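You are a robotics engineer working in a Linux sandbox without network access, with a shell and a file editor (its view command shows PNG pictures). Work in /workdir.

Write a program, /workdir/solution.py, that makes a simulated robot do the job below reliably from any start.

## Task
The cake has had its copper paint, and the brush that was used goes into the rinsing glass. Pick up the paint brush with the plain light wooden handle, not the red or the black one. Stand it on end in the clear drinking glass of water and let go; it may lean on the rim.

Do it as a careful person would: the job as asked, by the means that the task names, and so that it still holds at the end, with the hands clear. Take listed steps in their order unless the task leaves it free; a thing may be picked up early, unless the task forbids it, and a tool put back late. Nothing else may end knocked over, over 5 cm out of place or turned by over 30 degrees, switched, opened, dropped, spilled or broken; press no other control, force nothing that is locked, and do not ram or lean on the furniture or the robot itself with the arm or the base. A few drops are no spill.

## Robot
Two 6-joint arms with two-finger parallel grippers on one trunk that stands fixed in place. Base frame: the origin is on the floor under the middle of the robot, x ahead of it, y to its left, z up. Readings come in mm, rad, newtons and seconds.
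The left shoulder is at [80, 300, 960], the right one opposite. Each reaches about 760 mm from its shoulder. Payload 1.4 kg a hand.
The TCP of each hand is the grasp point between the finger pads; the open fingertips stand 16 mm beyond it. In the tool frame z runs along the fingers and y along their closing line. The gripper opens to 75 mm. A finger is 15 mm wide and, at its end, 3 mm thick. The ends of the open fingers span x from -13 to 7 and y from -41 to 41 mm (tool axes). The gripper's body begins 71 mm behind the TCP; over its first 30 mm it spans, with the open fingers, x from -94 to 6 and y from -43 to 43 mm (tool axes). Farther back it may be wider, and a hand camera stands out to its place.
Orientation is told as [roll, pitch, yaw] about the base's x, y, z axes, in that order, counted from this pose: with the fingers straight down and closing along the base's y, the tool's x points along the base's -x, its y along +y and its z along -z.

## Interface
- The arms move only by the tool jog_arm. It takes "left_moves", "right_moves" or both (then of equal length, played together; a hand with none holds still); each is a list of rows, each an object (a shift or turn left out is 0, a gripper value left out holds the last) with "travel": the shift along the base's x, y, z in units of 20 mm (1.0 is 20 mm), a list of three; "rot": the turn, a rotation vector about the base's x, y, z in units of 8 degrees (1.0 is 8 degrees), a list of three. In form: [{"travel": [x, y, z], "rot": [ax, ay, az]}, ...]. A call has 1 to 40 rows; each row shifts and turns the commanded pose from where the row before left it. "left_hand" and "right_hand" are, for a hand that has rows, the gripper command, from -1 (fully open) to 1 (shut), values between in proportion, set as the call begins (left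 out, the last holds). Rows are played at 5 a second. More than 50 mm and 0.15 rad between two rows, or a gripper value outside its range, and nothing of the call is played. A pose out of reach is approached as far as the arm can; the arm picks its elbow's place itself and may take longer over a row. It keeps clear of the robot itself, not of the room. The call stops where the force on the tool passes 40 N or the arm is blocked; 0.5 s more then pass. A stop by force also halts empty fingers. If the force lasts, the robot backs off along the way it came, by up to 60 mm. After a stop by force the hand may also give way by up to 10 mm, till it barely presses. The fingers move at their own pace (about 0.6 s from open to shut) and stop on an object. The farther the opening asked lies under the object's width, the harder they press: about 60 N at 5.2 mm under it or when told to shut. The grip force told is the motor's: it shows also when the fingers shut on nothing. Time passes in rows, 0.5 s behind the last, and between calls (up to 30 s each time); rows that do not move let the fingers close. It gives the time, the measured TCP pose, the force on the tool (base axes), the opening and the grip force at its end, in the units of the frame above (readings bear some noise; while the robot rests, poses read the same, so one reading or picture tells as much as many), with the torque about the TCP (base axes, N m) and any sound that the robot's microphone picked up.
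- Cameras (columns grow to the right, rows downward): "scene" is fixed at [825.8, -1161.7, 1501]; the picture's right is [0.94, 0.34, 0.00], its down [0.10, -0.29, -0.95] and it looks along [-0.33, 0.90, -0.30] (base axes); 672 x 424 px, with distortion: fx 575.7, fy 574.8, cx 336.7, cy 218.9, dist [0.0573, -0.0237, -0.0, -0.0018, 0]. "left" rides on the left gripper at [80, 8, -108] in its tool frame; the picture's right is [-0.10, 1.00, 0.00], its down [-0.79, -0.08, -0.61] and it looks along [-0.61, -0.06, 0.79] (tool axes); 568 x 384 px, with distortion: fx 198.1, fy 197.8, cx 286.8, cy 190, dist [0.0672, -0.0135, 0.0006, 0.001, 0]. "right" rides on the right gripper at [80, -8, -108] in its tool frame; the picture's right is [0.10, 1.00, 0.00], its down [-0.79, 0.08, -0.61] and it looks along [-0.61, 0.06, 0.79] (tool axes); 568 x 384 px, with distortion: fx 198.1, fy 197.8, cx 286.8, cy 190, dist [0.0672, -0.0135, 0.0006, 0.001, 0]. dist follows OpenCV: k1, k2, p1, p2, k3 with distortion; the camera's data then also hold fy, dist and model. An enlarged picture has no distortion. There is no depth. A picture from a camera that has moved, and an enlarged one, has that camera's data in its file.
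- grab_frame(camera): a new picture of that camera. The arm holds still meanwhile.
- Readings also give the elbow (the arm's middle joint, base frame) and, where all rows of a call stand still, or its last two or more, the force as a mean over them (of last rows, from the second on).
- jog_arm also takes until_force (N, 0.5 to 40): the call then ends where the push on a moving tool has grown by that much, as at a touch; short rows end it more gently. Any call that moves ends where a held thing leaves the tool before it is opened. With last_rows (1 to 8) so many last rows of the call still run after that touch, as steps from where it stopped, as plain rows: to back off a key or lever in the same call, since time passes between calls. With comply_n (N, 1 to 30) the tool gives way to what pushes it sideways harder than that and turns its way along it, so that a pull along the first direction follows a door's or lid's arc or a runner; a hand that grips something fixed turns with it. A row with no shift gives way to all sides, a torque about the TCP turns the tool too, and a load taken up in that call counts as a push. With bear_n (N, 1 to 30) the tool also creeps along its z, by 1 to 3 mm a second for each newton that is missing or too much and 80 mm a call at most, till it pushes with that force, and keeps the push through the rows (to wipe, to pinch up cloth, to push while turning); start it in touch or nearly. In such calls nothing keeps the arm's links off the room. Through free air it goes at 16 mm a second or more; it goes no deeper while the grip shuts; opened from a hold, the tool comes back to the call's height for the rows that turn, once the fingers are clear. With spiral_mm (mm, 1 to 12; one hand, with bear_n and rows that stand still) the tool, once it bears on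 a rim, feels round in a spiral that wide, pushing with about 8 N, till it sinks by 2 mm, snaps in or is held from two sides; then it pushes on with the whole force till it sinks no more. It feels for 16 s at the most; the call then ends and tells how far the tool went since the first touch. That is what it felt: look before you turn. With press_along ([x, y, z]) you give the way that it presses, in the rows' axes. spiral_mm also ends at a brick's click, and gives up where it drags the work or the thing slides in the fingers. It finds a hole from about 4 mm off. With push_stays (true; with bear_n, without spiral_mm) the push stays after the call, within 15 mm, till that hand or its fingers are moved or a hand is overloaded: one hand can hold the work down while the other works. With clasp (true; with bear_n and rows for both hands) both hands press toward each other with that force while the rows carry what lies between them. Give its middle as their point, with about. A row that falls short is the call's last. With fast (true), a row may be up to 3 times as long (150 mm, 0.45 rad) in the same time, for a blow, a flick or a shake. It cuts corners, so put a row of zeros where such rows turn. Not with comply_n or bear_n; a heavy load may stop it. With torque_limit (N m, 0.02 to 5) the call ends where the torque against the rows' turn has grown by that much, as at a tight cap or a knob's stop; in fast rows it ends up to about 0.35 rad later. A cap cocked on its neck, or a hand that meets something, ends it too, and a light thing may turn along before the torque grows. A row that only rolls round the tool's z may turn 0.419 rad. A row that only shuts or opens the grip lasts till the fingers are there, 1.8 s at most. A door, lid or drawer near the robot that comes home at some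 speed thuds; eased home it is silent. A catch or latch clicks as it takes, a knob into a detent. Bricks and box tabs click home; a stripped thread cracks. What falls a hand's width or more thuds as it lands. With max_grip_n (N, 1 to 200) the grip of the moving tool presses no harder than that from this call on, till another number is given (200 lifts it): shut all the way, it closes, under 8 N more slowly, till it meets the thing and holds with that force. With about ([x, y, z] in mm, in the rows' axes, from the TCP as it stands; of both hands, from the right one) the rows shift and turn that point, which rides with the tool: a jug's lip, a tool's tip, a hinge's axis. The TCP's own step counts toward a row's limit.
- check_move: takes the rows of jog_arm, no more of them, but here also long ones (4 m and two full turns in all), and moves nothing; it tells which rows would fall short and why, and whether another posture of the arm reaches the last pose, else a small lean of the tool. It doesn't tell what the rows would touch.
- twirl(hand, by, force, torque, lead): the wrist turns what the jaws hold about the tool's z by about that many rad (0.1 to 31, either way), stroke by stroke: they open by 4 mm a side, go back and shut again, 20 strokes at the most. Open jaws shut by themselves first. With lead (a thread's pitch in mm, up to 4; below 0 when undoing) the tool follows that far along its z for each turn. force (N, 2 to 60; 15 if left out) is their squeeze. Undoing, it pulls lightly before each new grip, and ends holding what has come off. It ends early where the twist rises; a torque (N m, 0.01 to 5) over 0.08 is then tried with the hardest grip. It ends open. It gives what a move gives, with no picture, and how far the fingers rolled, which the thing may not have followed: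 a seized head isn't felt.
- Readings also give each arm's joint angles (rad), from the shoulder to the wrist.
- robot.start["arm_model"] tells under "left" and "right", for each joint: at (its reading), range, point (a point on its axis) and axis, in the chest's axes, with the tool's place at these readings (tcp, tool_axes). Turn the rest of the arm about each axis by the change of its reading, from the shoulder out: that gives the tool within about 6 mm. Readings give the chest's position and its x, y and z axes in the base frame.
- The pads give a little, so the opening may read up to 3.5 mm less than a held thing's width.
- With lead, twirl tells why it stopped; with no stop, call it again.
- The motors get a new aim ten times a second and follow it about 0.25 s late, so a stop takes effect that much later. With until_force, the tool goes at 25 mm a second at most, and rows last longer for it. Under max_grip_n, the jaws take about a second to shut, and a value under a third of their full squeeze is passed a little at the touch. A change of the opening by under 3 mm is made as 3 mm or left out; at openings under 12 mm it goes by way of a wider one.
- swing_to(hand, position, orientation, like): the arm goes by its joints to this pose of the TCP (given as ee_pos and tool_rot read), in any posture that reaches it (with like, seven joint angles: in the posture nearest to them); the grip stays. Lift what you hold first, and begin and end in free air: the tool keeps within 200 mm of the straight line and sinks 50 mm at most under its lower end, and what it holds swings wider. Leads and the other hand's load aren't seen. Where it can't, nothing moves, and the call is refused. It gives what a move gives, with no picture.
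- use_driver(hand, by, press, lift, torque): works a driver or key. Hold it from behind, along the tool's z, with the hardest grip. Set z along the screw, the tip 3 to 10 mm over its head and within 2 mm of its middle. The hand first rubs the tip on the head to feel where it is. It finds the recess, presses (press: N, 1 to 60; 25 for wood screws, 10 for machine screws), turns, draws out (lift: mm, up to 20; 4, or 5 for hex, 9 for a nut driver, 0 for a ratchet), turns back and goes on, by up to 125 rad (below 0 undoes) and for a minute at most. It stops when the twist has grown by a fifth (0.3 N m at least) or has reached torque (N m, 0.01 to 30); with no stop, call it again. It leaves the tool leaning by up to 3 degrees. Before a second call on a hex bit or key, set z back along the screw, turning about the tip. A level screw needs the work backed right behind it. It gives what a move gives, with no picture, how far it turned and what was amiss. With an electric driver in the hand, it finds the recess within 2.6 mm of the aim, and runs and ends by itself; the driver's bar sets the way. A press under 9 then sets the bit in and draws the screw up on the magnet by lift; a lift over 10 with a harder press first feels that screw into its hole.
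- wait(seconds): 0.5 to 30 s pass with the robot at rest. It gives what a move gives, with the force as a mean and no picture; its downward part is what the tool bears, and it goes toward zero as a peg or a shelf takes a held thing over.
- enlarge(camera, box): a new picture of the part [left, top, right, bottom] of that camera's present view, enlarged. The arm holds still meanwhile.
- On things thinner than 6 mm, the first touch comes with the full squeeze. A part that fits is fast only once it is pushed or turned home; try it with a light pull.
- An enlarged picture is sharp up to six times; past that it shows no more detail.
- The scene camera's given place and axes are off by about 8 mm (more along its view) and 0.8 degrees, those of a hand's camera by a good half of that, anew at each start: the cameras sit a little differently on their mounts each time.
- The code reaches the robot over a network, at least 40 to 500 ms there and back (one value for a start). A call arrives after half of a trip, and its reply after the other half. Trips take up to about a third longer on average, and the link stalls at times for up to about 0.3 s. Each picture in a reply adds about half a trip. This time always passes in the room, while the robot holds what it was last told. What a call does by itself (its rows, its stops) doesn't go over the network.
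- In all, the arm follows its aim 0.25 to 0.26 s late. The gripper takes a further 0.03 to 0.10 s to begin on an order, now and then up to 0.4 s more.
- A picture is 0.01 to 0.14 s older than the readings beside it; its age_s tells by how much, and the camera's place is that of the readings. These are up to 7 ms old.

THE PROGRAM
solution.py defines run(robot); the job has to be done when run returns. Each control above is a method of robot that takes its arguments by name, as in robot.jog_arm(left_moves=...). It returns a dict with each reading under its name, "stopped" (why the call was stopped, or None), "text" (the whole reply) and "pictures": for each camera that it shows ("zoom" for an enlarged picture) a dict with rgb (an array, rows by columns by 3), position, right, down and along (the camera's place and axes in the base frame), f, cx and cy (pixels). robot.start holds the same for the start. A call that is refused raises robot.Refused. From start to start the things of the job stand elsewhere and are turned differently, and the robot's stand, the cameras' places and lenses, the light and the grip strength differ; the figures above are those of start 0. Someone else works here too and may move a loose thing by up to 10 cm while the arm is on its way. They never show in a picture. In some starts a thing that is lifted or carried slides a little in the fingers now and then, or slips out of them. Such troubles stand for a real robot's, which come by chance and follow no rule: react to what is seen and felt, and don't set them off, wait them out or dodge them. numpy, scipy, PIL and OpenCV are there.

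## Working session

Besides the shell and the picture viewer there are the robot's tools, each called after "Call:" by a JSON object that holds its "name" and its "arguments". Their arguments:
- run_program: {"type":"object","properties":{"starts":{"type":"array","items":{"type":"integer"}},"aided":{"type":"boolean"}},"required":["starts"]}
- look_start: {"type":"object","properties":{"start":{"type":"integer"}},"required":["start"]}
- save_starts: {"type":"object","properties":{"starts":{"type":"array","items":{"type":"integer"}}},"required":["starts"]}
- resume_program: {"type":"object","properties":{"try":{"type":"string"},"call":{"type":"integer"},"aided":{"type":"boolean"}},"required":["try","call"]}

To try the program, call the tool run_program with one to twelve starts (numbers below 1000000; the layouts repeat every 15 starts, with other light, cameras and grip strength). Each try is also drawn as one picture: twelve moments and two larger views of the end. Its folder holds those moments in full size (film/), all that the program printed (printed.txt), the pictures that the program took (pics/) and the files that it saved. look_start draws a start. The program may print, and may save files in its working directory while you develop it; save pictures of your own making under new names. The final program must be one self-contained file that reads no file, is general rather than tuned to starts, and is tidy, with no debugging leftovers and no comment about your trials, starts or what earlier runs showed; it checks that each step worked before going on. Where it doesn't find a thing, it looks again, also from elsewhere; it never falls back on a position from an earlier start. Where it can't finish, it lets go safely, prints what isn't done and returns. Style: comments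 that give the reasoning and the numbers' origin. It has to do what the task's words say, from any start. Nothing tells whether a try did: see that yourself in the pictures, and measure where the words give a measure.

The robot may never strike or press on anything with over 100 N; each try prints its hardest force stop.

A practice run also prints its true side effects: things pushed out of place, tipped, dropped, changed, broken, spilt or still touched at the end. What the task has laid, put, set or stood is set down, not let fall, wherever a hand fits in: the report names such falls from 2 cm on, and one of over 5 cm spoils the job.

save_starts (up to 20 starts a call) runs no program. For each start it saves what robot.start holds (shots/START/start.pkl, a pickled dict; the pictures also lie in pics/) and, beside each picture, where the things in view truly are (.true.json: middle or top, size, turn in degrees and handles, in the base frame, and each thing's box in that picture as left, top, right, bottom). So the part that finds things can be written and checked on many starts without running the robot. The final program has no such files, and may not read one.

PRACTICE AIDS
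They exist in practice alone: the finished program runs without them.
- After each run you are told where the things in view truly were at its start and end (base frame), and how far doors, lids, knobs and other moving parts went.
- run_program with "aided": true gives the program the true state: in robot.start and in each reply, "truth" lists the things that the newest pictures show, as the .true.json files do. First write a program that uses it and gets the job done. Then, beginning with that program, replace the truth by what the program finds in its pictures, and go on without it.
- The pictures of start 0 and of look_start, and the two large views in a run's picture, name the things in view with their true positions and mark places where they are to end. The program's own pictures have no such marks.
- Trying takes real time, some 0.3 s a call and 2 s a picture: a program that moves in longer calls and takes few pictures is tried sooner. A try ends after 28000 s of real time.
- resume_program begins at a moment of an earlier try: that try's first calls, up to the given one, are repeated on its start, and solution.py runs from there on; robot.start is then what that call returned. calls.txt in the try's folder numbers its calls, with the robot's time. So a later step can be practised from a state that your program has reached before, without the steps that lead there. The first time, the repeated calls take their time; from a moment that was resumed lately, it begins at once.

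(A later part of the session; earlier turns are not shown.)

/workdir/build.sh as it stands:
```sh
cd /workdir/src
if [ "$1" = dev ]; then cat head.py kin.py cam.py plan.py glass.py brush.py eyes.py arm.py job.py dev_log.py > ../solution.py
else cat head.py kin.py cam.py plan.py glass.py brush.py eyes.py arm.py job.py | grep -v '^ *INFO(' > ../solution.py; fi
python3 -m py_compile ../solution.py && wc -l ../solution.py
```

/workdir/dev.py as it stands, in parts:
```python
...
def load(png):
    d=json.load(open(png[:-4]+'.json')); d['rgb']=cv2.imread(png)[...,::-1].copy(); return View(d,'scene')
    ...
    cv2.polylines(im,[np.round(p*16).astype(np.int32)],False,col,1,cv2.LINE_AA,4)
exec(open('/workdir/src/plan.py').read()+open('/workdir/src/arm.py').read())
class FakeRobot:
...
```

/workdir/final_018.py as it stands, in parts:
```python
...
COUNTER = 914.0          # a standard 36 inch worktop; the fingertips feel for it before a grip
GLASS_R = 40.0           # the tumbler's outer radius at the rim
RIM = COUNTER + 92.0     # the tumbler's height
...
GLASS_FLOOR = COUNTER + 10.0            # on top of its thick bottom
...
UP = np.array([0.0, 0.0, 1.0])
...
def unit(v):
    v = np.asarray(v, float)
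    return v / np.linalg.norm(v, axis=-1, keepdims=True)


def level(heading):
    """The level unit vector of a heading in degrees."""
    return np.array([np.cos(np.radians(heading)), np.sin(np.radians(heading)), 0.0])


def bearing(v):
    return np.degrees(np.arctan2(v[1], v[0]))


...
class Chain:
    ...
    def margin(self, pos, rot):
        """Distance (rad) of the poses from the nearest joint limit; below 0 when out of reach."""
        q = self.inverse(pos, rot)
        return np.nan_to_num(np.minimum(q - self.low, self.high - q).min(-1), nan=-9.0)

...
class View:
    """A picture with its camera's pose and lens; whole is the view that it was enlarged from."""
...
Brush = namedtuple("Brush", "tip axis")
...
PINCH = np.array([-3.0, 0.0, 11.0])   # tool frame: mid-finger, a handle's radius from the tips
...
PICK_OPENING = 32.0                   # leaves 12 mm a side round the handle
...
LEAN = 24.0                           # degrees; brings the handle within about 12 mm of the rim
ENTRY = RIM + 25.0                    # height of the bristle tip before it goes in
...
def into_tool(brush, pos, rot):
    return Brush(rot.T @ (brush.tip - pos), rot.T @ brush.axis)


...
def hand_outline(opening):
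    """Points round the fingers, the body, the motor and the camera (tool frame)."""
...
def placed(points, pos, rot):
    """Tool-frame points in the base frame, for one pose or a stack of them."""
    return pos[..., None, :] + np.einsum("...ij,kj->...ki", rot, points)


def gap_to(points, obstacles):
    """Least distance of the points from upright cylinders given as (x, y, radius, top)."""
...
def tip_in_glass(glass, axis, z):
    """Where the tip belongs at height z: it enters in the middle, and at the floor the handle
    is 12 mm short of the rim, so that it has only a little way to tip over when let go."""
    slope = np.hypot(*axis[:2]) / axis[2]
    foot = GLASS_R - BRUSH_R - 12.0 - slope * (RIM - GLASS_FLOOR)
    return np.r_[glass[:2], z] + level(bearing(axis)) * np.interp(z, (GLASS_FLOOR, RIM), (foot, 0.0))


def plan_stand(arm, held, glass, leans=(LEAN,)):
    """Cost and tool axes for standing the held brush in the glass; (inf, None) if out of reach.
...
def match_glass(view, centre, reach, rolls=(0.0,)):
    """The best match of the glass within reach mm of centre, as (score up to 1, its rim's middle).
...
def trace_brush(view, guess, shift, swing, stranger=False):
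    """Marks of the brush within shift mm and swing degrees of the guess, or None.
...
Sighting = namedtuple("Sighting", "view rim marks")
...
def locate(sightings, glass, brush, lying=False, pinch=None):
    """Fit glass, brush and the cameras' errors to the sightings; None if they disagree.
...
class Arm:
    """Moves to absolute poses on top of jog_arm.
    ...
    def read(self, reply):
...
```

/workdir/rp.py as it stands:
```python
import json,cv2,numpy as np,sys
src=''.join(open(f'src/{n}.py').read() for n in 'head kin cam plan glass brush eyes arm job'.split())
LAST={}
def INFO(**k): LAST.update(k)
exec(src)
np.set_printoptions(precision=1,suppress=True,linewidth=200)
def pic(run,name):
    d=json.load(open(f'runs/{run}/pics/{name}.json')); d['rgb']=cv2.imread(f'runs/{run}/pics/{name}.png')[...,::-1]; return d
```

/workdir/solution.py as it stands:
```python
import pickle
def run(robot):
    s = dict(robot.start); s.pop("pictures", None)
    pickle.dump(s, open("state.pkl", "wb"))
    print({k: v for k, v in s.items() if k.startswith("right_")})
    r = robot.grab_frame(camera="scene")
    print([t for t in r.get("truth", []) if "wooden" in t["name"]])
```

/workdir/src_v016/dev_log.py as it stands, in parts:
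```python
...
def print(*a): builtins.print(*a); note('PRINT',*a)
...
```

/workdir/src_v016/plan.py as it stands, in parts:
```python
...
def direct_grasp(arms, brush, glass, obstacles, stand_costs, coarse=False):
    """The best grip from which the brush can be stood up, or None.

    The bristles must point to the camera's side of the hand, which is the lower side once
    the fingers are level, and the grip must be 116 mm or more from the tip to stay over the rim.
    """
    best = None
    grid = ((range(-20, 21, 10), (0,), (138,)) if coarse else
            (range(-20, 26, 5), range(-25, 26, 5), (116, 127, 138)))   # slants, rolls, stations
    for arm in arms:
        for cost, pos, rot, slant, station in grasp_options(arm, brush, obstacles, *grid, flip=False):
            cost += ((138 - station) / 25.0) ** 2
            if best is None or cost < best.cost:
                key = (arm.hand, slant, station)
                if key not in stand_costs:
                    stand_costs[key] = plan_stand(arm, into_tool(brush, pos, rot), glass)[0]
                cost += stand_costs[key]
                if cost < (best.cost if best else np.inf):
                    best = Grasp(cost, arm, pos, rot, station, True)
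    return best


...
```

```bash
cd /workdir && cp final_018.py solution.py && python3 - <<'EOF'
exec(open('/workdir/rp.py').read())
import pickle
class FR:
    def __init__(s,n): s.start=pickle.load(open(f'/workdir/shots/{n}/start.pkl','rb'))
r=FR(14); arm=Arm(r,'right'); arm.read(pickle.load(open('runs/019_start209/state.pkl','rb')))
c=np.array([605.,-38,1174]); u=unit(np.array([639.,-57,1109])-c); true=Brush(c+97*u,-u)
h=into_tool(true,arm.pos,arm.rot); print('tool z',arm.rot[:,2]*100,'true held',h.tip,h.axis*100)
G=np.array([709.,-50,RIM]); R='018_start209'
print('true plan',plan_stand(arm,h,G,(LEAN,LEAN-9,LEAN-18))[0])
S=[]
for cam,w,a,b in(('left','096_left','097_zoom','098_zoom'),('scene','091_scene','092_zoom','093_zoom')):
    v=View(pic(R,w),cam); s,rim=match_glass(View(pic(R,a),cam,v),G,45.,v.doubt[3]*np.array([-1.3,0,1.3]))
    m=trace_brush(View(pic(R,b),cam,v),true,60.,32.); print(cam,s,[x.pinned for x in m],LAST); S.append(Sighting(v,rim,m))
sc=locate(S,G,true,pinch=arm.pos+arm.rot@PINCH); h2=into_tool(sc.brush,arm.pos,arm.rot); print(sc.glass,h2.tip,h2.axis*100,LAST['chi'])
for gx in (700,710,720,730,740): print(gx,[round(float(plan_stand(arm,x,np.array([gx,sc.glass[1],RIM]),(LEAN,LEAN-9,LEAN-18))[0]),1) for x in (h,h2)])
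# why are the options rejected?
held=h2; glass=sc.glass; heading=bearing(glass-arm.chain.base)
across=unit(np.cross(held.axis,np.cross((0.,1,0),held.axis))); inside=np.c_[held.axis,across,np.cross(held.axis,across)]
for lean in (24,15,6):
  for toward in (0,90,135,180):
    axis=np.cos(np.radians(lean))*UP+np.sin(np.radians(lean))*level(heading+toward)
    side=unit(np.cross(axis,np.cross(level(heading+90),axis))); rot=np.c_[axis,side,np.cross(axis,side)]@inside.T
    stops=np.array([tip_in_glass(glass,axis,z) for z in (ENTRY,GLASS_FLOOR)])-rot@held.tip
    mg=arm.chain.margin(stops+12*level(heading),np.array([rot,rot])); hand=placed(hand_outline(PICK_OPENING),stops[1],rot)
    print(lean,toward,'margin',(mg*100).round(),'gap glass %.0f counter %.0f'%(gap_to(hand,[(*glass[:2],GLASS_R,RIM)]),hand[:,2].min()-COUNTER),'z',(rot[:,2]*100).round())
EOF
```

```text
tool z [ 93.3  34.3 -10.8] true held [96.4 -3.4 58.5] [-90.5   2.3 -42.5]
true plan 4.6380571490735605
left 0.8118553757667542 [np.True_, np.True_, np.False_] {'tone': np.float32(0.20392422), 'scale': np.float64(0.9323938199059488), 'bristles': array([ 9.1, 10.7, 20. ]), 'ferrule': array([-9.1, -8.1, 27. ]), 'handle': array([ 25.5, -15.4,  51.7])}
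scene 0.9205295443534851 [np.True_, np.True_, np.True_] {'tone': 0.22, 'scale': np.float64(0.9753099120283333), 'bristles': array([10.7, 12.9, 20. ]), 'ferrule': array([-8. , -8.1, 27. ]), 'handle': array([ 51.4, -37.4, 125. ])}
[ 706.1  -45.8 1006. ] [93.6 -0.  57.6] [-90.3   1.3 -42.9] 2.5029221730375713
700 [4.6, 5.5]
710 [4.6, 5.5]
720 [4.6, 5.5]
730 [4.6, 5.5]
740 [inf, inf]
24 0 margin [-900. -900.] gap glass 6 counter 98 z [ 60.  24. -76.]
24 90 margin [-900. -900.] gap glass 3 counter 56 z [ 90.  17. -39.]
24 135 margin [ 95. 118.] gap glass 1 counter 14 z [ 96.  25. -12.]
24 180 margin [125.  94.] gap glass 5 counter 3 z [93. 37. -2.]
15 0 margin [-900. -900.] gap glass 11 counter 103 z [ 71.  28. -65.]
15 90 margin [-900. -900.] gap glass 8 counter 62 z [ 88.  23. -42.]
15 135 margin [ 32. 110.] gap glass 8 counter 36 z [ 93.  29. -25.]
15 180 margin [ 81. 128.] gap glass 10 counter 28 z [ 91.  37. -18.]
6 0 margin [-900. -900.] gap glass 13 counter 84 z [ 79.  32. -52.]
6 90 margin [-900. -900.] gap glass 12 counter 67 z [ 85.  29. -43.]
6 135 margin [-900.   84.] gap glass 12 counter 56 z [ 88.  32. -36.]
6 180 margin [-900.   99.] gap glass 13 counter 53 z [ 88.  35. -33.]
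```

```bash
cd /workdir && python3 - <<'EOF'
def sub(path, old, new):
    s = open(path).read()
    assert s.count(old) == 1, (path, old, s.count(old))
    open(path, 'w').write(s.replace(old, new))
sub('src/plan.py', '(116, 127, 138)', '(124, 131, 138)')
sub('src/plan.py', '''    the fingers are level, and the grip must be 116 mm or more from the tip to stay over the rim.
''', '''    the fingers are level. The hand clears the rim with a grip 112 mm from the tip; from 124 mm
    on, that leaves room for the grip's error and for a little sliding.
''')
EOF
cat t17.py | head -40; time python3 t17.py 300 | tail -15
```

```text
exec(open('dev.py').read())
import time,sys
from multiprocessing import Pool
np.set_printoptions(precision=0)
def case(k):
    rng=np.random.default_rng(k); r=FakeRobot(20); arms=[Arm(r,'left'),Arm(r,'right')]
    edge=rng.choice([342.,392.]); g=np.array([edge+rng.choice([218,218,280,330,367]),rng.uniform(-260,230),RIM])
    obs=[(*g[:2],GLASS_R,RIM)]
    others=np.vstack([np.linspace((g[0]+60,g[1]+135),(g[0]+50,g[1]+330),12),np.linspace((g[0]+92,g[1]+160),(g[0]+100,g[1]+330),12),[(g[0]+118+a,g[1]-70+b) for a in(-35,0,35) for b in (-35,0,35)]])
    def room(P): return min((P[:,0]-edge).min(),np.linalg.norm(P[:,None,:2]-others,axis=-1).min()-5)
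    while True:
        u=level(rng.uniform(0,360)); c=np.array([edge+rng.uniform(25,230),g[1]+rng.uniform(-270,270),LYING]); b=Brush(c+97*u,-u)
        P=brush_points(b)
        if gap_to(P,obs)>10 and (P[:,0]-edge).min()>-35 and np.linalg.norm(P[:,None,:2]-others,axis=-1).min()>20: break
    t=time.time(); out=[]; desc=f'{k} g{g[:2]} c{c[:2]} yaw{bearing(u):.0f}'
    for n in range(4):
        for gr in plan_grasps(arms,b,g,obs,4+4*n):
            if gr.direct: out.append(('direct',gr.cost)); break
            pose=plan_set_down(arms,gr,b,g,obs,room)
            if pose: out.append(('relay',gr.cost)); b=from_tool(into_tool(b,gr.pos,gr.rot),*pose); break
            out.append(('noset',gr.cost))
        else: out.append(('FAIL',0))
        if out[-1][0]!='relay': break
    return desc,out,time.time()-t
if __name__=='__main__':
    R=Pool(os.cpu_count()).map(case,range(int(sys.argv[1])))
    from collections import Counter
    print(Counter(tuple(o[0] for o in r[1]) for r in R)); print('time max %.1f'%max(r[2] for r in R))
    for d,o,t in R:
        if o[-1][0]!='direct' or max(x[1] for x in o)>10 or len(o)>2: print(d,[(a,round(b,1)) for a,b in o],'%.1f'%t)
Counter({('direct',): 197, ('relay', 'direct'): 100, ('noset', 'relay', 'direct'): 3})
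time max 6.9
13 g[759. 159.] c[471. -69.] yaw-68 [('noset', np.float64(5.0)), ('relay', np.float64(5.0)), ('direct', np.float64(2.1))] 5.8
28 g[759. 174.] c[424. -69.] yaw-84 [('noset', np.float64(4.3)), ('relay', np.float64(4.4)), ('direct', np.float64(1.3))] 4.5
206 g[759. -70.] c[483. 142.] yaw-1 [('noset', np.float64(4.4)), ('relay', np.float64(7.2)), ('direct', np.float64(1.5))] 6.9
real	2m26.790s
user	4m47.576s
sys	0m0.748s
```

```bash
cd /workdir && sh build.sh && awk 'length>110' solution.py; grep -c INFO solution.py; md5sum solution.py
```

```text
1219 ../solution.py
0
2da22b5019ed83840405e6398a9e0137  solution.py
```

Call:
{"name": "run_program", "arguments": {"starts": [300,301,302,303,304,305,306,307,308,309,310,311], "aided": false}}

```text
start 300: the program ran to its end; ended at 113 s after 81 calls; force stops 0; side effects: none; picture: runs/020_start300/film.png
truly, at the start (base frame, mm): wooden paint brush middle [406.0, -35.0, 918.0], turned -146.0 degrees; rinsing glass middle [620.0, -50.0, 960.0], turned -90.0 degrees; top tool cabinet drawer middle [552.0, 335.0, 779.0], slid to 0.0 (shut 0.0, open 475.0); wooden paint brush bristles middle [335.0, -83.0, 918.0], turned to 0.3 degrees (shut 0.0, open 55.0); wide black brush middle [674.0, 189.0, 919.0], turned -86.0 degrees; pink icing comb middle [630.0, -400.0, 915.0], turned -90.0 degrees; fine red brush middle [716.0, 198.0, 917.0], turned -93.0 degrees; wide black brush bristles middle [680.0, 99.0, 920.0], turned to 0.4 degrees (shut 0.0, open 55.0)
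truly, at the end (base frame, mm): wooden paint brush middle [644.0, -34.0, 1002.0], turned -151.0 degrees; rinsing glass middle [620.0, -50.0, 960.0], turned -90.0 degrees; pink icing comb middle [630.0, -400.0, 915.0], turned -90.0 degrees; wide black brush middle [674.0, 189.0, 919.0], turned -86.0 degrees; top tool cabinet drawer middle [552.0, 335.0, 779.0], slid to 0.0 (shut 0.0, open 475.0); fine red brush middle [716.0, 198.0, 917.0], turned -93.0 degrees; wide black brush bristles middle [680.0, 99.0, 920.0], turned to 0.4 degrees (shut 0.0, open 55.0)
truly, parts that move: top tool cabinet drawer slides from 0 (shut) to 475 (open) mm: 0 at the start, 0 to 0 on the way, 0 at the end; wooden paint brush bristles turns from 0 (shut) to 55 (open) degrees: 0.3 at the start, -2.5 to 0.5 on the way, 0.1 at the end; wide black brush bristles turns from 0 (shut) to 55 (open) degrees: 0.4 at the start, 0.4 to 0.4 on the way, 0.4 at the end; left base cupboard door turns from 0 (shut) to 108 (open) degrees: 0 at the start, 0 to 0 on the way, 0 at the end; turntable platter turns from 0 (shut) to 360 (open) degrees: 0 at the start, 0 to 0 on the way, 0 at the end; fine red brush bristles turns from 0 (shut) to 55 (open) degrees: 0.3 at the start, 0.3 to 0.3 on the way, 0.3 at the end
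Starting over: the brush isn't under the hand
The wooden brush stands in the glass.

start 301: the program ran to its end; ended at 131 s after 113 calls; force stops 0; side effects: none; picture: runs/020_start301/film.png
truly, at the start (base frame, mm): wooden paint brush middle [508.0, -132.0, 918.0], turned 114.0 degrees; rinsing glass middle [610.0, -134.0, 960.0], turned -90.0 degrees; wooden paint brush bristles middle [473.0, -54.0, 918.0], turned to 0.3 degrees (shut 0.0, open 55.0); top tool cabinet drawer middle [602.0, 335.0, 779.0], slid to 0.0 (shut 0.0, open 475.0); pink icing comb middle [680.0, -400.0, 915.0], turned -90.0 degrees; second tool cabinet drawer middle [602.0, 335.0, 635.0], slid to 0.0 (shut 0.0, open 475.0); left base cupboard door middle [404.0, -192.0, 510.0], turned to 0.0 degrees (shut 0.0, open 108.0); wide black brush middle [664.0, 105.0, 919.0], turned -86.0 degrees; small paint bowl middle [728.0, -204.0, 937.0], turned -90.0 degrees; fine red brush middle [706.0, 114.0, 917.0], turned -93.0 degrees
truly, at the end (base frame, mm): wooden paint brush middle [636.0, -145.0, 1002.0], turned 154.0 degrees; rinsing glass middle [610.0, -134.0, 960.0], turned -90.0 degrees; pink icing comb middle [680.0, -400.0, 915.0], turned -90.0 degrees; wide black brush middle [664.0, 105.0, 919.0], turned -86.0 degrees; top tool cabinet drawer middle [602.0, 335.0, 779.0], slid to 0.0 (shut 0.0, open 475.0); small paint bowl middle [728.0, -204.0, 937.0], turned -90.0 degrees
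truly, parts that move: wooden paint brush bristles turns from 0 (shut) to 55 (open) degrees: 0.3 at the start, -3.4 to 0.9 on the way, 0 at the end; top tool cabinet drawer slides from 0 (shut) to 475 (open) mm: 0 at the start, 0 to 0 on the way, 0 at the end; second tool cabinet drawer slides from 0 (shut) to 475 (open) mm: 0 at the start, 0 to 0 on the way, 0 at the end; left base cupboard door turns from 0 (shut) to 108 (open) degrees: 0 at the start, 0 to 0 on the way, 0 at the end; wide black brush bristles turns from 0 (shut) to 55 (open) degrees: 0.4 at the start, 0.4 to 0.4 on the way, 0.4 at the end; turntable platter turns from 0 (shut) to 360 (open) degrees: 0 at the start, 0 to 0 on the way, 0 at the end; fine red brush bristles turns from 0 (shut) to 55 (open) degrees: 0.3 at the start, 0.3 to 0.3 on the way, 0.3 at the end
Starting over: the brush has been moved
The wooden brush stands in the glass.

start 302: the program ran to its end; ended at 85 s after 78 calls; force stops 0; side effects: none; picture: runs/020_start302/film.png
truly, at the start (base frame, mm): wooden paint brush middle [396.0, -237.0, 918.0], turned 105.0 degrees; rinsing glass middle [560.0, -170.0, 960.0], turned -90.0 degrees; top tool cabinet drawer middle [552.0, 335.0, 779.0], slid to 0.0 (shut 0.0, open 475.0); wooden paint brush bristles middle [373.0, -155.0, 918.0], turned to 0.3 degrees (shut 0.0, open 55.0); wide black brush middle [614.0, 69.0, 919.0], turned -86.0 degrees; pink icing comb middle [630.0, -400.0, 915.0], turned -90.0 degrees; fine red brush middle [656.0, 78.0, 917.0], turned -93.0 degrees
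truly, at the end (base frame, mm): wooden paint brush middle [588.0, -163.0, 1002.0], turned -161.0 degrees; rinsing glass middle [560.0, -170.0, 960.0], turned -90.0 degrees; pink icing comb middle [630.0, -400.0, 915.0], turned -90.0 degrees; small paint bowl middle [678.0, -240.0, 937.0], turned -90.0 degrees; top tool cabinet drawer middle [552.0, 335.0, 779.0], slid to 0.0 (shut 0.0, open 475.0); wide black brush middle [614.0, 69.0, 919.0], turned -86.0 degrees; fine red brush middle [656.0, 78.0, 917.0], turned -93.0 degrees; wide black brush bristles middle [620.0, -21.0, 920.0], turned to 0.4 degrees (shut 0.0, open 55.0)
truly, parts that move: top tool cabinet drawer slides from 0 (shut) to 475 (open) mm: 0 at the start, 0 to 0 on the way, 0 at the end; wooden paint brush bristles turns from 0 (shut) to 55 (open) degrees: 0.3 at the start, 0.1 to 0.5 on the way, 0.1 at the end; wide black brush bristles turns from 0 (shut) to 55 (open) degrees: 0.4 at the start, 0.4 to 0.4 on the way, 0.4 at the end; turntable platter turns from 0 (shut) to 360 (open) degrees: 0 at the start, 0 to 0 on the way, 0 at the end; fine red brush bristles turns from 0 (shut) to 55 (open) degrees: 0.3 at the start, 0.3 to 0.3 on the way, 0.3 at the end
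Starting over: the brush isn't under the hand
The wooden brush stands in the glass.

start 303: the program ran to its end; ended at 87 s after 65 calls; force stops 0; side effects: none; picture: runs/020_start303/film.png
truly, at the start (base frame, mm): wooden paint brush middle [428.0, -11.0, 918.0], turned -124.0 degrees; rinsing glass middle [610.0, -110.0, 960.0], turned -90.0 degrees; wooden paint brush bristles middle [380.0, -82.0, 918.0], turned to 0.3 degrees (shut 0.0, open 55.0); top tool cabinet drawer middle [602.0, 335.0, 779.0], slid to 0.0 (shut 0.0, open 475.0); pink icing comb middle [680.0, -400.0, 915.0], turned -90.0 degrees; second tool cabinet drawer middle [602.0, 335.0, 635.0], slid to 0.0 (shut 0.0, open 475.0); wide black brush middle [664.0, 129.0, 919.0], turned -86.0 degrees; left base cupboard door middle [404.0, -192.0, 510.0], turned to 0.0 degrees (shut 0.0, open 108.0); fine red brush middle [706.0, 138.0, 917.0], turned -93.0 degrees; small paint bowl middle [728.0, -180.0, 937.0], turned -90.0 degrees; wide black brush bristles middle [670.0, 39.0, 920.0], turned to 0.4 degrees (shut 0.0, open 55.0)
truly, at the end (base frame, mm): wooden paint brush middle [639.0, -103.0, 1002.0], turned -163.0 degrees; rinsing glass middle [610.0, -110.0, 960.0], turned -90.0 degrees; wide black brush middle [664.0, 129.0, 919.0], turned -86.0 degrees; pink icing comb middle [680.0, -400.0, 915.0], turned -90.0 degrees; top tool cabinet drawer middle [602.0, 335.0, 779.0], slid to 0.0 (shut 0.0, open 475.0); fine red brush middle [706.0, 138.0, 917.0], turned -93.0 degrees
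truly, parts that move: wooden paint brush bristles turns from 0 (shut) to 55 (open) degrees: 0.3 at the start, -2.4 to 0.4 on the way, 0 at the end; top tool cabinet drawer slides from 0 (shut) to 475 (open) mm: 0 at the start, 0 to 0 on the way, 0 at the end; second tool cabinet drawer slides from 0 (shut) to 475 (open) mm: 0 at the start, 0 to 0 on the way, 0 at the end; left base cupboard door turns from 0 (shut) to 108 (open) degrees: 0 at the start, 0 to 0 on the way, 0 at the end; wide black brush bristles turns from 0 (shut) to 55 (open) degrees: 0.4 at the start, 0.4 to 0.4 on the way, 0.4 at the end; fine red brush bristles turns from 0 (shut) to 55 (open) degrees: 0.3 at the start, 0.3 to 0.3 on the way, 0.3 at the end; turntable platter turns from 0 (shut) to 360 (open) degrees: 0 at the start, 0 to 0 on the way, 0 at the end
The wooden brush stands in the glass.

start 304: the program ran to its end; ended at 64 s after 60 calls; force stops 0; side effects: none; picture: runs/020_start304/film.png
truly, at the start (base frame, mm): wooden paint brush middle [439.0, -31.0, 918.0], turned -134.0 degrees; rinsing glass middle [560.0, -190.0, 960.0], turned -90.0 degrees; top tool cabinet drawer middle [552.0, 285.0, 779.0], slid to 0.0 (shut 0.0, open 475.0); pink icing comb middle [630.0, -450.0, 915.0], turned -90.0 degrees; wooden paint brush bristles middle [380.0, -93.0, 918.0], turned to 0.3 degrees (shut 0.0, open 55.0); wide black brush middle [614.0, 49.0, 919.0], turned -86.0 degrees; fine red brush middle [656.0, 58.0, 917.0], turned -93.0 degrees
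truly, at the end (base frame, mm): wooden paint brush middle [585.0, -208.0, 1004.0], turned 146.0 degrees; rinsing glass middle [560.0, -190.0, 960.0], turned -90.0 degrees; small paint bowl middle [678.0, -260.0, 937.0], turned -90.0 degrees; pink icing comb middle [630.0, -450.0, 915.0], turned -90.0 degrees; top tool cabinet drawer middle [552.0, 285.0, 779.0], slid to 0.0 (shut 0.0, open 475.0); wide black brush middle [614.0, 49.0, 919.0], turned -86.0 degrees; wide black brush bristles middle [620.0, -41.0, 920.0], turned to 0.4 degrees (shut 0.0, open 55.0); fine red brush middle [656.0, 58.0, 917.0], turned -93.0 degrees
truly, parts that move: top tool cabinet drawer slides from 0 (shut) to 475 (open) mm: 0 at the start, 0 to 0 on the way, 0 at the end; wooden paint brush bristles turns from 0 (shut) to 55 (open) degrees: 0.3 at the start, -3.5 to 0.4 on the way, 0.2 at the end; wide black brush bristles turns from 0 (shut) to 55 (open) degrees: 0.4 at the start, 0.4 to 0.4 on the way, 0.4 at the end; fine red brush bristles turns from 0 (shut) to 55 (open) degrees: 0.3 at the start, 0.3 to 0.3 on the way, 0.3 at the end; second tool cabinet drawer slides from 0 (shut) to 475 (open) mm: 0 at the start, 0 to 0 on the way, 0 at the end; turntable platter turns from 0 (shut) to 360 (open) degrees: 0 at the start, 0 to 0 on the way, 0 at the end
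The wooden brush stands in the glass.

start 305: the program ran to its end; ended at 93 s after 87 calls; force stops 0; side effects: none; picture: runs/020_start305/film.png
truly, at the start (base frame, mm): wooden paint brush middle [395.0, -45.0, 918.0], turned -152.0 degrees; rinsing glass middle [560.0, -89.0, 960.0], turned -90.0 degrees; top tool cabinet drawer middle [552.0, 335.0, 779.0], slid to 0.0 (shut 0.0, open 475.0); wide black brush middle [614.0, 150.0, 919.0], turned -86.0 degrees; fine red brush middle [656.0, 159.0, 917.0], turned -93.0 degrees; wooden paint brush bristles middle [319.0, -86.0, 918.0], turned to 0.3 degrees (shut 0.0, open 55.0); wide black brush bristles middle [620.0, 60.0, 920.0], turned to 0.4 degrees (shut 0.0, open 55.0); pink icing comb middle [630.0, -400.0, 915.0], turned -90.0 degrees
truly, at the end (base frame, mm): wooden paint brush middle [588.0, -81.0, 1002.0], turned -161.0 degrees; rinsing glass middle [560.0, -89.0, 960.0], turned -90.0 degrees; pink icing comb middle [630.0, -400.0, 915.0], turned -90.0 degrees; wide black brush middle [614.0, 150.0, 919.0], turned -86.0 degrees; fine red brush middle [656.0, 159.0, 917.0], turned -93.0 degrees; small paint bowl middle [678.0, -160.0, 937.0], turned -90.0 degrees; top tool cabinet drawer middle [552.0, 335.0, 779.0], slid to 0.0 (shut 0.0, open 475.0); wide black brush bristles middle [620.0, 60.0, 920.0], turned to 0.4 degrees (shut 0.0, open 55.0)
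truly, parts that move: top tool cabinet drawer slides from 0 (shut) to 475 (open) mm: 0 at the start, 0 to 0 on the way, 0 at the end; wooden paint brush bristles turns from 0 (shut) to 55 (open) degrees: 0.3 at the start, -3.8 to 0.5 on the way, -0 at the end; wide black brush bristles turns from 0 (shut) to 55 (open) degrees: 0.4 at the start, 0.4 to 0.4 on the way, 0.4 at the end; fine red brush bristles turns from 0 (shut) to 55 (open) degrees: 0.3 at the start, 0.3 to 0.3 on the way, 0.3 at the end; turntable platter turns from 0 (shut) to 360 (open) degrees: 0 at the start, 0 to 0 on the way, 0 at the end
Starting over: stopped in row 8 (right hand): the held thing left the tool; the commanded pose is now the measured one
The wooden brush stands in the glass.

start 306: the program ran to its end; ended at 87 s after 60 calls; force stops 0; side effects: none; picture: runs/020_start306/film.png
truly, at the start (base frame, mm): wooden paint brush middle [395.0, -126.0, 918.0], turned 65.0 degrees; rinsing glass middle [560.0, -123.0, 960.0], turned -90.0 degrees; top tool cabinet drawer middle [552.0, 385.0, 779.0], slid to 0.0 (shut 0.0, open 475.0); wide black brush middle [614.0, 116.0, 919.0], turned -86.0 degrees; wooden paint brush bristles middle [432.0, -49.0, 918.0], turned to 0.3 degrees (shut 0.0, open 55.0); fine red brush middle [656.0, 125.0, 917.0], turned -93.0 degrees; pink icing comb middle [630.0, -350.0, 915.0], turned -90.0 degrees; wide black brush bristles middle [620.0, 26.0, 920.0], turned to 0.4 degrees (shut 0.0, open 55.0)
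truly, at the end (base frame, mm): wooden paint brush middle [564.0, -151.0, 1002.0], turned 97.0 degrees; rinsing glass middle [560.0, -123.0, 960.0], turned -90.0 degrees; pink icing comb middle [630.0, -350.0, 915.0], turned -90.0 degrees; wide black brush middle [614.0, 116.0, 919.0], turned -86.0 degrees; small paint bowl middle [678.0, -194.0, 937.0], turned -90.0 degrees; fine red brush middle [656.0, 125.0, 917.0], turned -93.0 degrees; top tool cabinet drawer middle [552.0, 385.0, 779.0], slid to 0.0 (shut 0.0, open 475.0); wide black brush bristles middle [620.0, 26.0, 920.0], turned to 0.4 degrees (shut 0.0, open 55.0)
truly, parts that move: top tool cabinet drawer slides from 0 (shut) to 475 (open) mm: 0 at the start, 0 to 0 on the way, 0 at the end; wooden paint brush bristles turns from 0 (shut) to 55 (open) degrees: 0.3 at the start, 0.1 to 0.4 on the way, 0.1 at the end; wide black brush bristles turns from 0 (shut) to 55 (open) degrees: 0.4 at the start, 0.4 to 0.4 on the way, 0.4 at the end; left base cupboard door turns from 0 (shut) to 108 (open) degrees: 0 at the start, 0 to 0 on the way, 0 at the end; fine red brush bristles turns from 0 (shut) to 55 (open) degrees: 0.3 at the start, 0.3 to 0.3 on the way, 0.3 at the end; turntable platter turns from 0 (shut) to 360 (open) degrees: 0 at the start, 0 to 0 on the way, 0 at the end
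The wooden brush stands in the glass.

start 307: the program ran to its end; ended at 74 s after 64 calls; force stops 0; side effects: none; picture: runs/020_start307/film.png
truly, at the start (base frame, mm): wooden paint brush middle [431.0, 20.0, 918.0], turned -32.0 degrees; rinsing glass middle [610.0, 81.0, 960.0], turned -90.0 degrees; top tool cabinet drawer middle [602.0, 335.0, 779.0], slid to 0.0 (shut 0.0, open 475.0); wooden paint brush bristles middle [503.0, -26.0, 918.0], turned to 0.3 degrees (shut 0.0, open 55.0); wide black brush middle [664.0, 320.0, 919.0], turned -86.0 degrees; wide black brush bristles middle [670.0, 230.0, 920.0], turned to 0.4 degrees (shut 0.0, open 55.0); pink icing comb middle [680.0, -400.0, 915.0], turned -90.0 degrees; second tool cabinet drawer middle [602.0, 335.0, 635.0], slid to 0.0 (shut 0.0, open 475.0); fine red brush middle [706.0, 329.0, 917.0], turned -93.0 degrees; left base cupboard door middle [404.0, -192.0, 510.0], turned to 0.0 degrees (shut 0.0, open 108.0)
truly, at the end (base frame, mm): wooden paint brush middle [597.0, 55.0, 1002.0], turned 73.0 degrees; rinsing glass middle [610.0, 81.0, 960.0], turned -90.0 degrees; wide black brush middle [664.0, 320.0, 919.0], turned -86.0 degrees; wide black brush bristles middle [670.0, 230.0, 920.0], turned to 0.4 degrees (shut 0.0, open 55.0); pink icing comb middle [680.0, -400.0, 915.0], turned -90.0 degrees; fine red brush middle [706.0, 329.0, 917.0], turned -93.0 degrees
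truly, parts that move: top tool cabinet drawer slides from 0 (shut) to 475 (open) mm: 0 at the start, 0 to 0 on the way, 0 at the end; wooden paint brush bristles turns from 0 (shut) to 55 (open) degrees: 0.3 at the start, -0.5 to 0.4 on the way, 0 at the end; wide black brush bristles turns from 0 (shut) to 55 (open) degrees: 0.4 at the start, 0.4 to 0.4 on the way, 0.4 at the end; second tool cabinet drawer slides from 0 (shut) to 475 (open) mm: 0 at the start, 0 to 0 on the way, 0 at the end; left base cupboard door turns from 0 (shut) to 108 (open) degrees: 0 at the start, 0 to 0 on the way, 0 at the end; fine red brush bristles turns from 0 (shut) to 55 (open) degrees: 0.3 at the start, 0.3 to 0.3 on the way, 0.3 at the end; turntable platter turns from 0 (shut) to 360 (open) degrees: 0 at the start, 0 to 0 on the way, 0 at the end
The wooden brush stands in the glass.

start 308: the program ran to its end; ended at 80 s after 61 calls; force stops 0; side effects: none; picture: runs/020_start308/film.png
truly, at the start (base frame, mm): wooden paint brush middle [427.0, 147.0, 918.0], turned -104.0 degrees; rinsing glass middle [560.0, 33.0, 960.0], turned -90.0 degrees; wooden paint brush bristles middle [407.0, 63.0, 918.0], turned to 0.3 degrees (shut 0.0, open 55.0); wide black brush middle [614.0, 272.0, 919.0], turned -86.0 degrees; wide black brush bristles middle [620.0, 182.0, 920.0], turned to 0.4 degrees (shut 0.0, open 55.0); top tool cabinet drawer middle [552.0, 385.0, 779.0], slid to 0.0 (shut 0.0, open 475.0); fine red brush middle [656.0, 281.0, 917.0], turned -93.0 degrees; pink icing comb middle [630.0, -350.0, 915.0], turned -90.0 degrees
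truly, at the end (base frame, mm): wooden paint brush middle [588.0, 24.0, 1002.0], turned 159.0 degrees; rinsing glass middle [560.0, 33.0, 960.0], turned -90.0 degrees; wide black brush middle [614.0, 272.0, 919.0], turned -86.0 degrees; pink icing comb middle [630.0, -350.0, 915.0], turned -90.0 degrees; wide black brush bristles middle [620.0, 182.0, 920.0], turned to 0.4 degrees (shut 0.0, open 55.0); fine red brush middle [656.0, 281.0, 917.0], turned -93.0 degrees; fine red brush bristles middle [652.0, 199.0, 917.0], turned to 0.3 degrees (shut 0.0, open 55.0); top tool cabinet drawer middle [552.0, 385.0, 779.0], slid to 0.0 (shut 0.0, open 475.0)
truly, parts that move: wooden paint brush bristles turns from 0 (shut) to 55 (open) degrees: 0.3 at the start, -1.2 to 0.4 on the way, 0.1 at the end; wide black brush bristles turns from 0 (shut) to 55 (open) degrees: 0.4 at the start, 0.4 to 0.4 on the way, 0.4 at the end; top tool cabinet drawer slides from 0 (shut) to 475 (open) mm: 0 at the start, 0 to 0 on the way, 0 at the end; fine red brush bristles turns from 0 (shut) to 55 (open) degrees: 0.3 at the start, 0.3 to 0.3 on the way, 0.3 at the end; second tool cabinet drawer slides from 0 (shut) to 475 (open) mm: 0 at the start, 0 to 0 on the way, 0 at the end; turntable platter turns from 0 (shut) to 360 (open) degrees: 0 at the start, 0 to 0 on the way, 0 at the end
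The wooden brush stands in the glass.

start 309: the program ran to its end; ended at 67 s after 62 calls; force stops 0; side effects: none; picture: runs/020_start309/film.png
truly, at the start (base frame, mm): wooden paint brush middle [416.0, -93.0, 918.0], turned -168.0 degrees; rinsing glass middle [560.0, -8.0, 960.0], turned -90.0 degrees; wide black brush middle [614.0, 231.0, 919.0], turned -86.0 degrees; top tool cabinet drawer middle [552.0, 285.0, 779.0], slid to 0.0 (shut 0.0, open 475.0); wide black brush bristles middle [620.0, 141.0, 920.0], turned to 0.4 degrees (shut 0.0, open 55.0); fine red brush middle [656.0, 240.0, 917.0], turned -93.0 degrees; wooden paint brush bristles middle [332.0, -111.0, 918.0], turned to 0.3 degrees (shut 0.0, open 55.0); pink icing comb middle [630.0, -450.0, 915.0], turned -90.0 degrees
truly, at the end (base frame, mm): wooden paint brush middle [584.0, 8.0, 1002.0], turned -149.0 degrees; rinsing glass middle [560.0, -8.0, 960.0], turned -90.0 degrees; wide black brush middle [614.0, 231.0, 919.0], turned -86.0 degrees; fine red brush middle [656.0, 240.0, 917.0], turned -93.0 degrees; pink icing comb middle [630.0, -450.0, 915.0], turned -90.0 degrees; top tool cabinet drawer middle [552.0, 285.0, 779.0], slid to 0.0 (shut 0.0, open 475.0); small paint bowl middle [678.0, -78.0, 937.0], turned -90.0 degrees
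truly, parts that move: top tool cabinet drawer slides from 0 (shut) to 475 (open) mm: 0 at the start, 0 to 0 on the way, 0 at the end; wide black brush bristles turns from 0 (shut) to 55 (open) degrees: 0.4 at the start, 0.4 to 0.4 on the way, 0.4 at the end; wooden paint brush bristles turns from 0 (shut) to 55 (open) degrees: 0.3 at the start, -4.6 to 0.5 on the way, 0 at the end; turntable platter turns from 0 (shut) to 360 (open) degrees: 0 at the start, 0 to 0 on the way, 0 at the end
The wooden brush stands in the glass.

start 310: the program ran to its end; ended at 148 s after 122 calls; force stops 0; side effects: none; picture: runs/020_start310/film.png
truly, at the start (base frame, mm): wooden paint brush middle [433.0, 154.0, 918.0], turned 5.0 degrees; rinsing glass middle [610.0, 162.0, 960.0], turned -90.0 degrees; wooden paint brush bristles middle [518.0, 162.0, 918.0], turned to 0.3 degrees (shut 0.0, open 55.0); top tool cabinet drawer middle [602.0, 385.0, 779.0], slid to 0.0 (shut 0.0, open 475.0); wide black brush bristles middle [670.0, 311.0, 920.0], turned to 0.4 degrees (shut 0.0, open 55.0); wide black brush middle [664.0, 401.0, 919.0], turned -86.0 degrees; pink icing comb middle [680.0, -350.0, 915.0], turned -90.0 degrees; second tool cabinet drawer middle [602.0, 385.0, 635.0], slid to 0.0 (shut 0.0, open 475.0); fine red brush middle [706.0, 410.0, 917.0], turned -93.0 degrees; left base cupboard door middle [404.0, -142.0, 510.0], turned to 0.0 degrees (shut 0.0, open 108.0)
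truly, at the end (base frame, mm): wooden paint brush middle [624.0, 137.0, 1002.0], turned 122.0 degrees; rinsing glass middle [610.0, 162.0, 960.0], turned -90.0 degrees; wide black brush bristles middle [670.0, 311.0, 920.0], turned to 0.4 degrees (shut 0.0, open 55.0); wide black brush middle [664.0, 401.0, 919.0], turned -86.0 degrees; pink icing comb middle [680.0, -350.0, 915.0], turned -90.0 degrees; fine red brush bristles middle [702.0, 328.0, 917.0], turned to 0.3 degrees (shut 0.0, open 55.0); fine red brush middle [706.0, 410.0, 917.0], turned -93.0 degrees
truly, parts that move: wooden paint brush bristles turns from 0 (shut) to 55 (open) degrees: 0.3 at the start, -7.1 to 0.5 on the way, 0 at the end; top tool cabinet drawer slides from 0 (shut) to 475 (open) mm: 0 at the start, 0 to 0 on the way, 0 at the end; wide black brush bristles turns from 0 (shut) to 55 (open) degrees: 0.4 at the start, 0.4 to 0.4 on the way, 0.4 at the end; second tool cabinet drawer slides from 0 (shut) to 475 (open) mm: 0 at the start, 0 to 0 on the way, 0 at the end; left base cupboard door turns from 0 (shut) to 108 (open) degrees: 0 at the start, 0 to 0 on the way, 0 at the end; fine red brush bristles turns from 0 (shut) to 55 (open) degrees: 0.3 at the start, 0.3 to 0.3 on the way, 0.3 at the end; turntable platter turns from 0 (shut) to 360 (open) degrees: 0 at the start, 0 to 0 on the way, 0 at the end
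Starting over: the brush has been moved
The wooden brush stands in the glass.

start 311: the program ran to its end; ended at 151 s after 97 calls; force stops 0; side effects: none; picture: runs/020_start311/film.png
truly, at the start (base frame, mm): wooden paint brush middle [488.0, 211.0, 918.0], turned -24.0 degrees; rinsing glass middle [560.0, 30.0, 960.0], turned -90.0 degrees; wooden paint brush bristles middle [566.0, 177.0, 918.0], turned to 0.3 degrees (shut 0.0, open 55.0); wide black brush middle [614.0, 269.0, 919.0], turned -86.0 degrees; wide black brush bristles middle [620.0, 179.0, 920.0], turned to 0.4 degrees (shut 0.0, open 55.0); top tool cabinet drawer middle [552.0, 385.0, 779.0], slid to 0.0 (shut 0.0, open 475.0); fine red brush middle [656.0, 278.0, 917.0], turned -93.0 degrees; pink icing comb middle [630.0, -350.0, 915.0], turned -90.0 degrees
truly, at the end (base frame, mm): wooden paint brush middle [588.0, 37.0, 1002.0], turned -162.0 degrees; rinsing glass middle [560.0, 30.0, 960.0], turned -90.0 degrees; wide black brush middle [614.0, 269.0, 919.0], turned -86.0 degrees; pink icing comb middle [630.0, -350.0, 915.0], turned -90.0 degrees; wide black brush bristles middle [620.0, 179.0, 920.0], turned to 0.4 degrees (shut 0.0, open 55.0); fine red brush middle [656.0, 278.0, 917.0], turned -93.0 degrees; fine red brush bristles middle [652.0, 196.0, 917.0], turned to 0.3 degrees (shut 0.0, open 55.0); top tool cabinet drawer middle [552.0, 385.0, 779.0], slid to 0.0 (shut 0.0, open 475.0)
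truly, parts that move: wooden paint brush bristles turns from 0 (shut) to 55 (open) degrees: 0.3 at the start, 0 to 0.5 on the way, 0.1 at the end; wide black brush bristles turns from 0 (shut) to 55 (open) degrees: 0.4 at the start, 0.4 to 0.4 on the way, 0.4 at the end; top tool cabinet drawer slides from 0 (shut) to 475 (open) mm: 0 at the start, 0 to 0 on the way, 0 at the end; fine red brush bristles turns from 0 (shut) to 55 (open) degrees: 0.3 at the start, 0.3 to 0.3 on the way, 0.3 at the end; second tool cabinet drawer slides from 0 (shut) to 475 (open) mm: 0 at the start, 0 to 0 on the way, 0 at the end; turntable platter turns from 0 (shut) to 360 (open) degrees: 0 at the start, 0 to 0 on the way, 0 at the end
The wooden brush stands in the glass.
```

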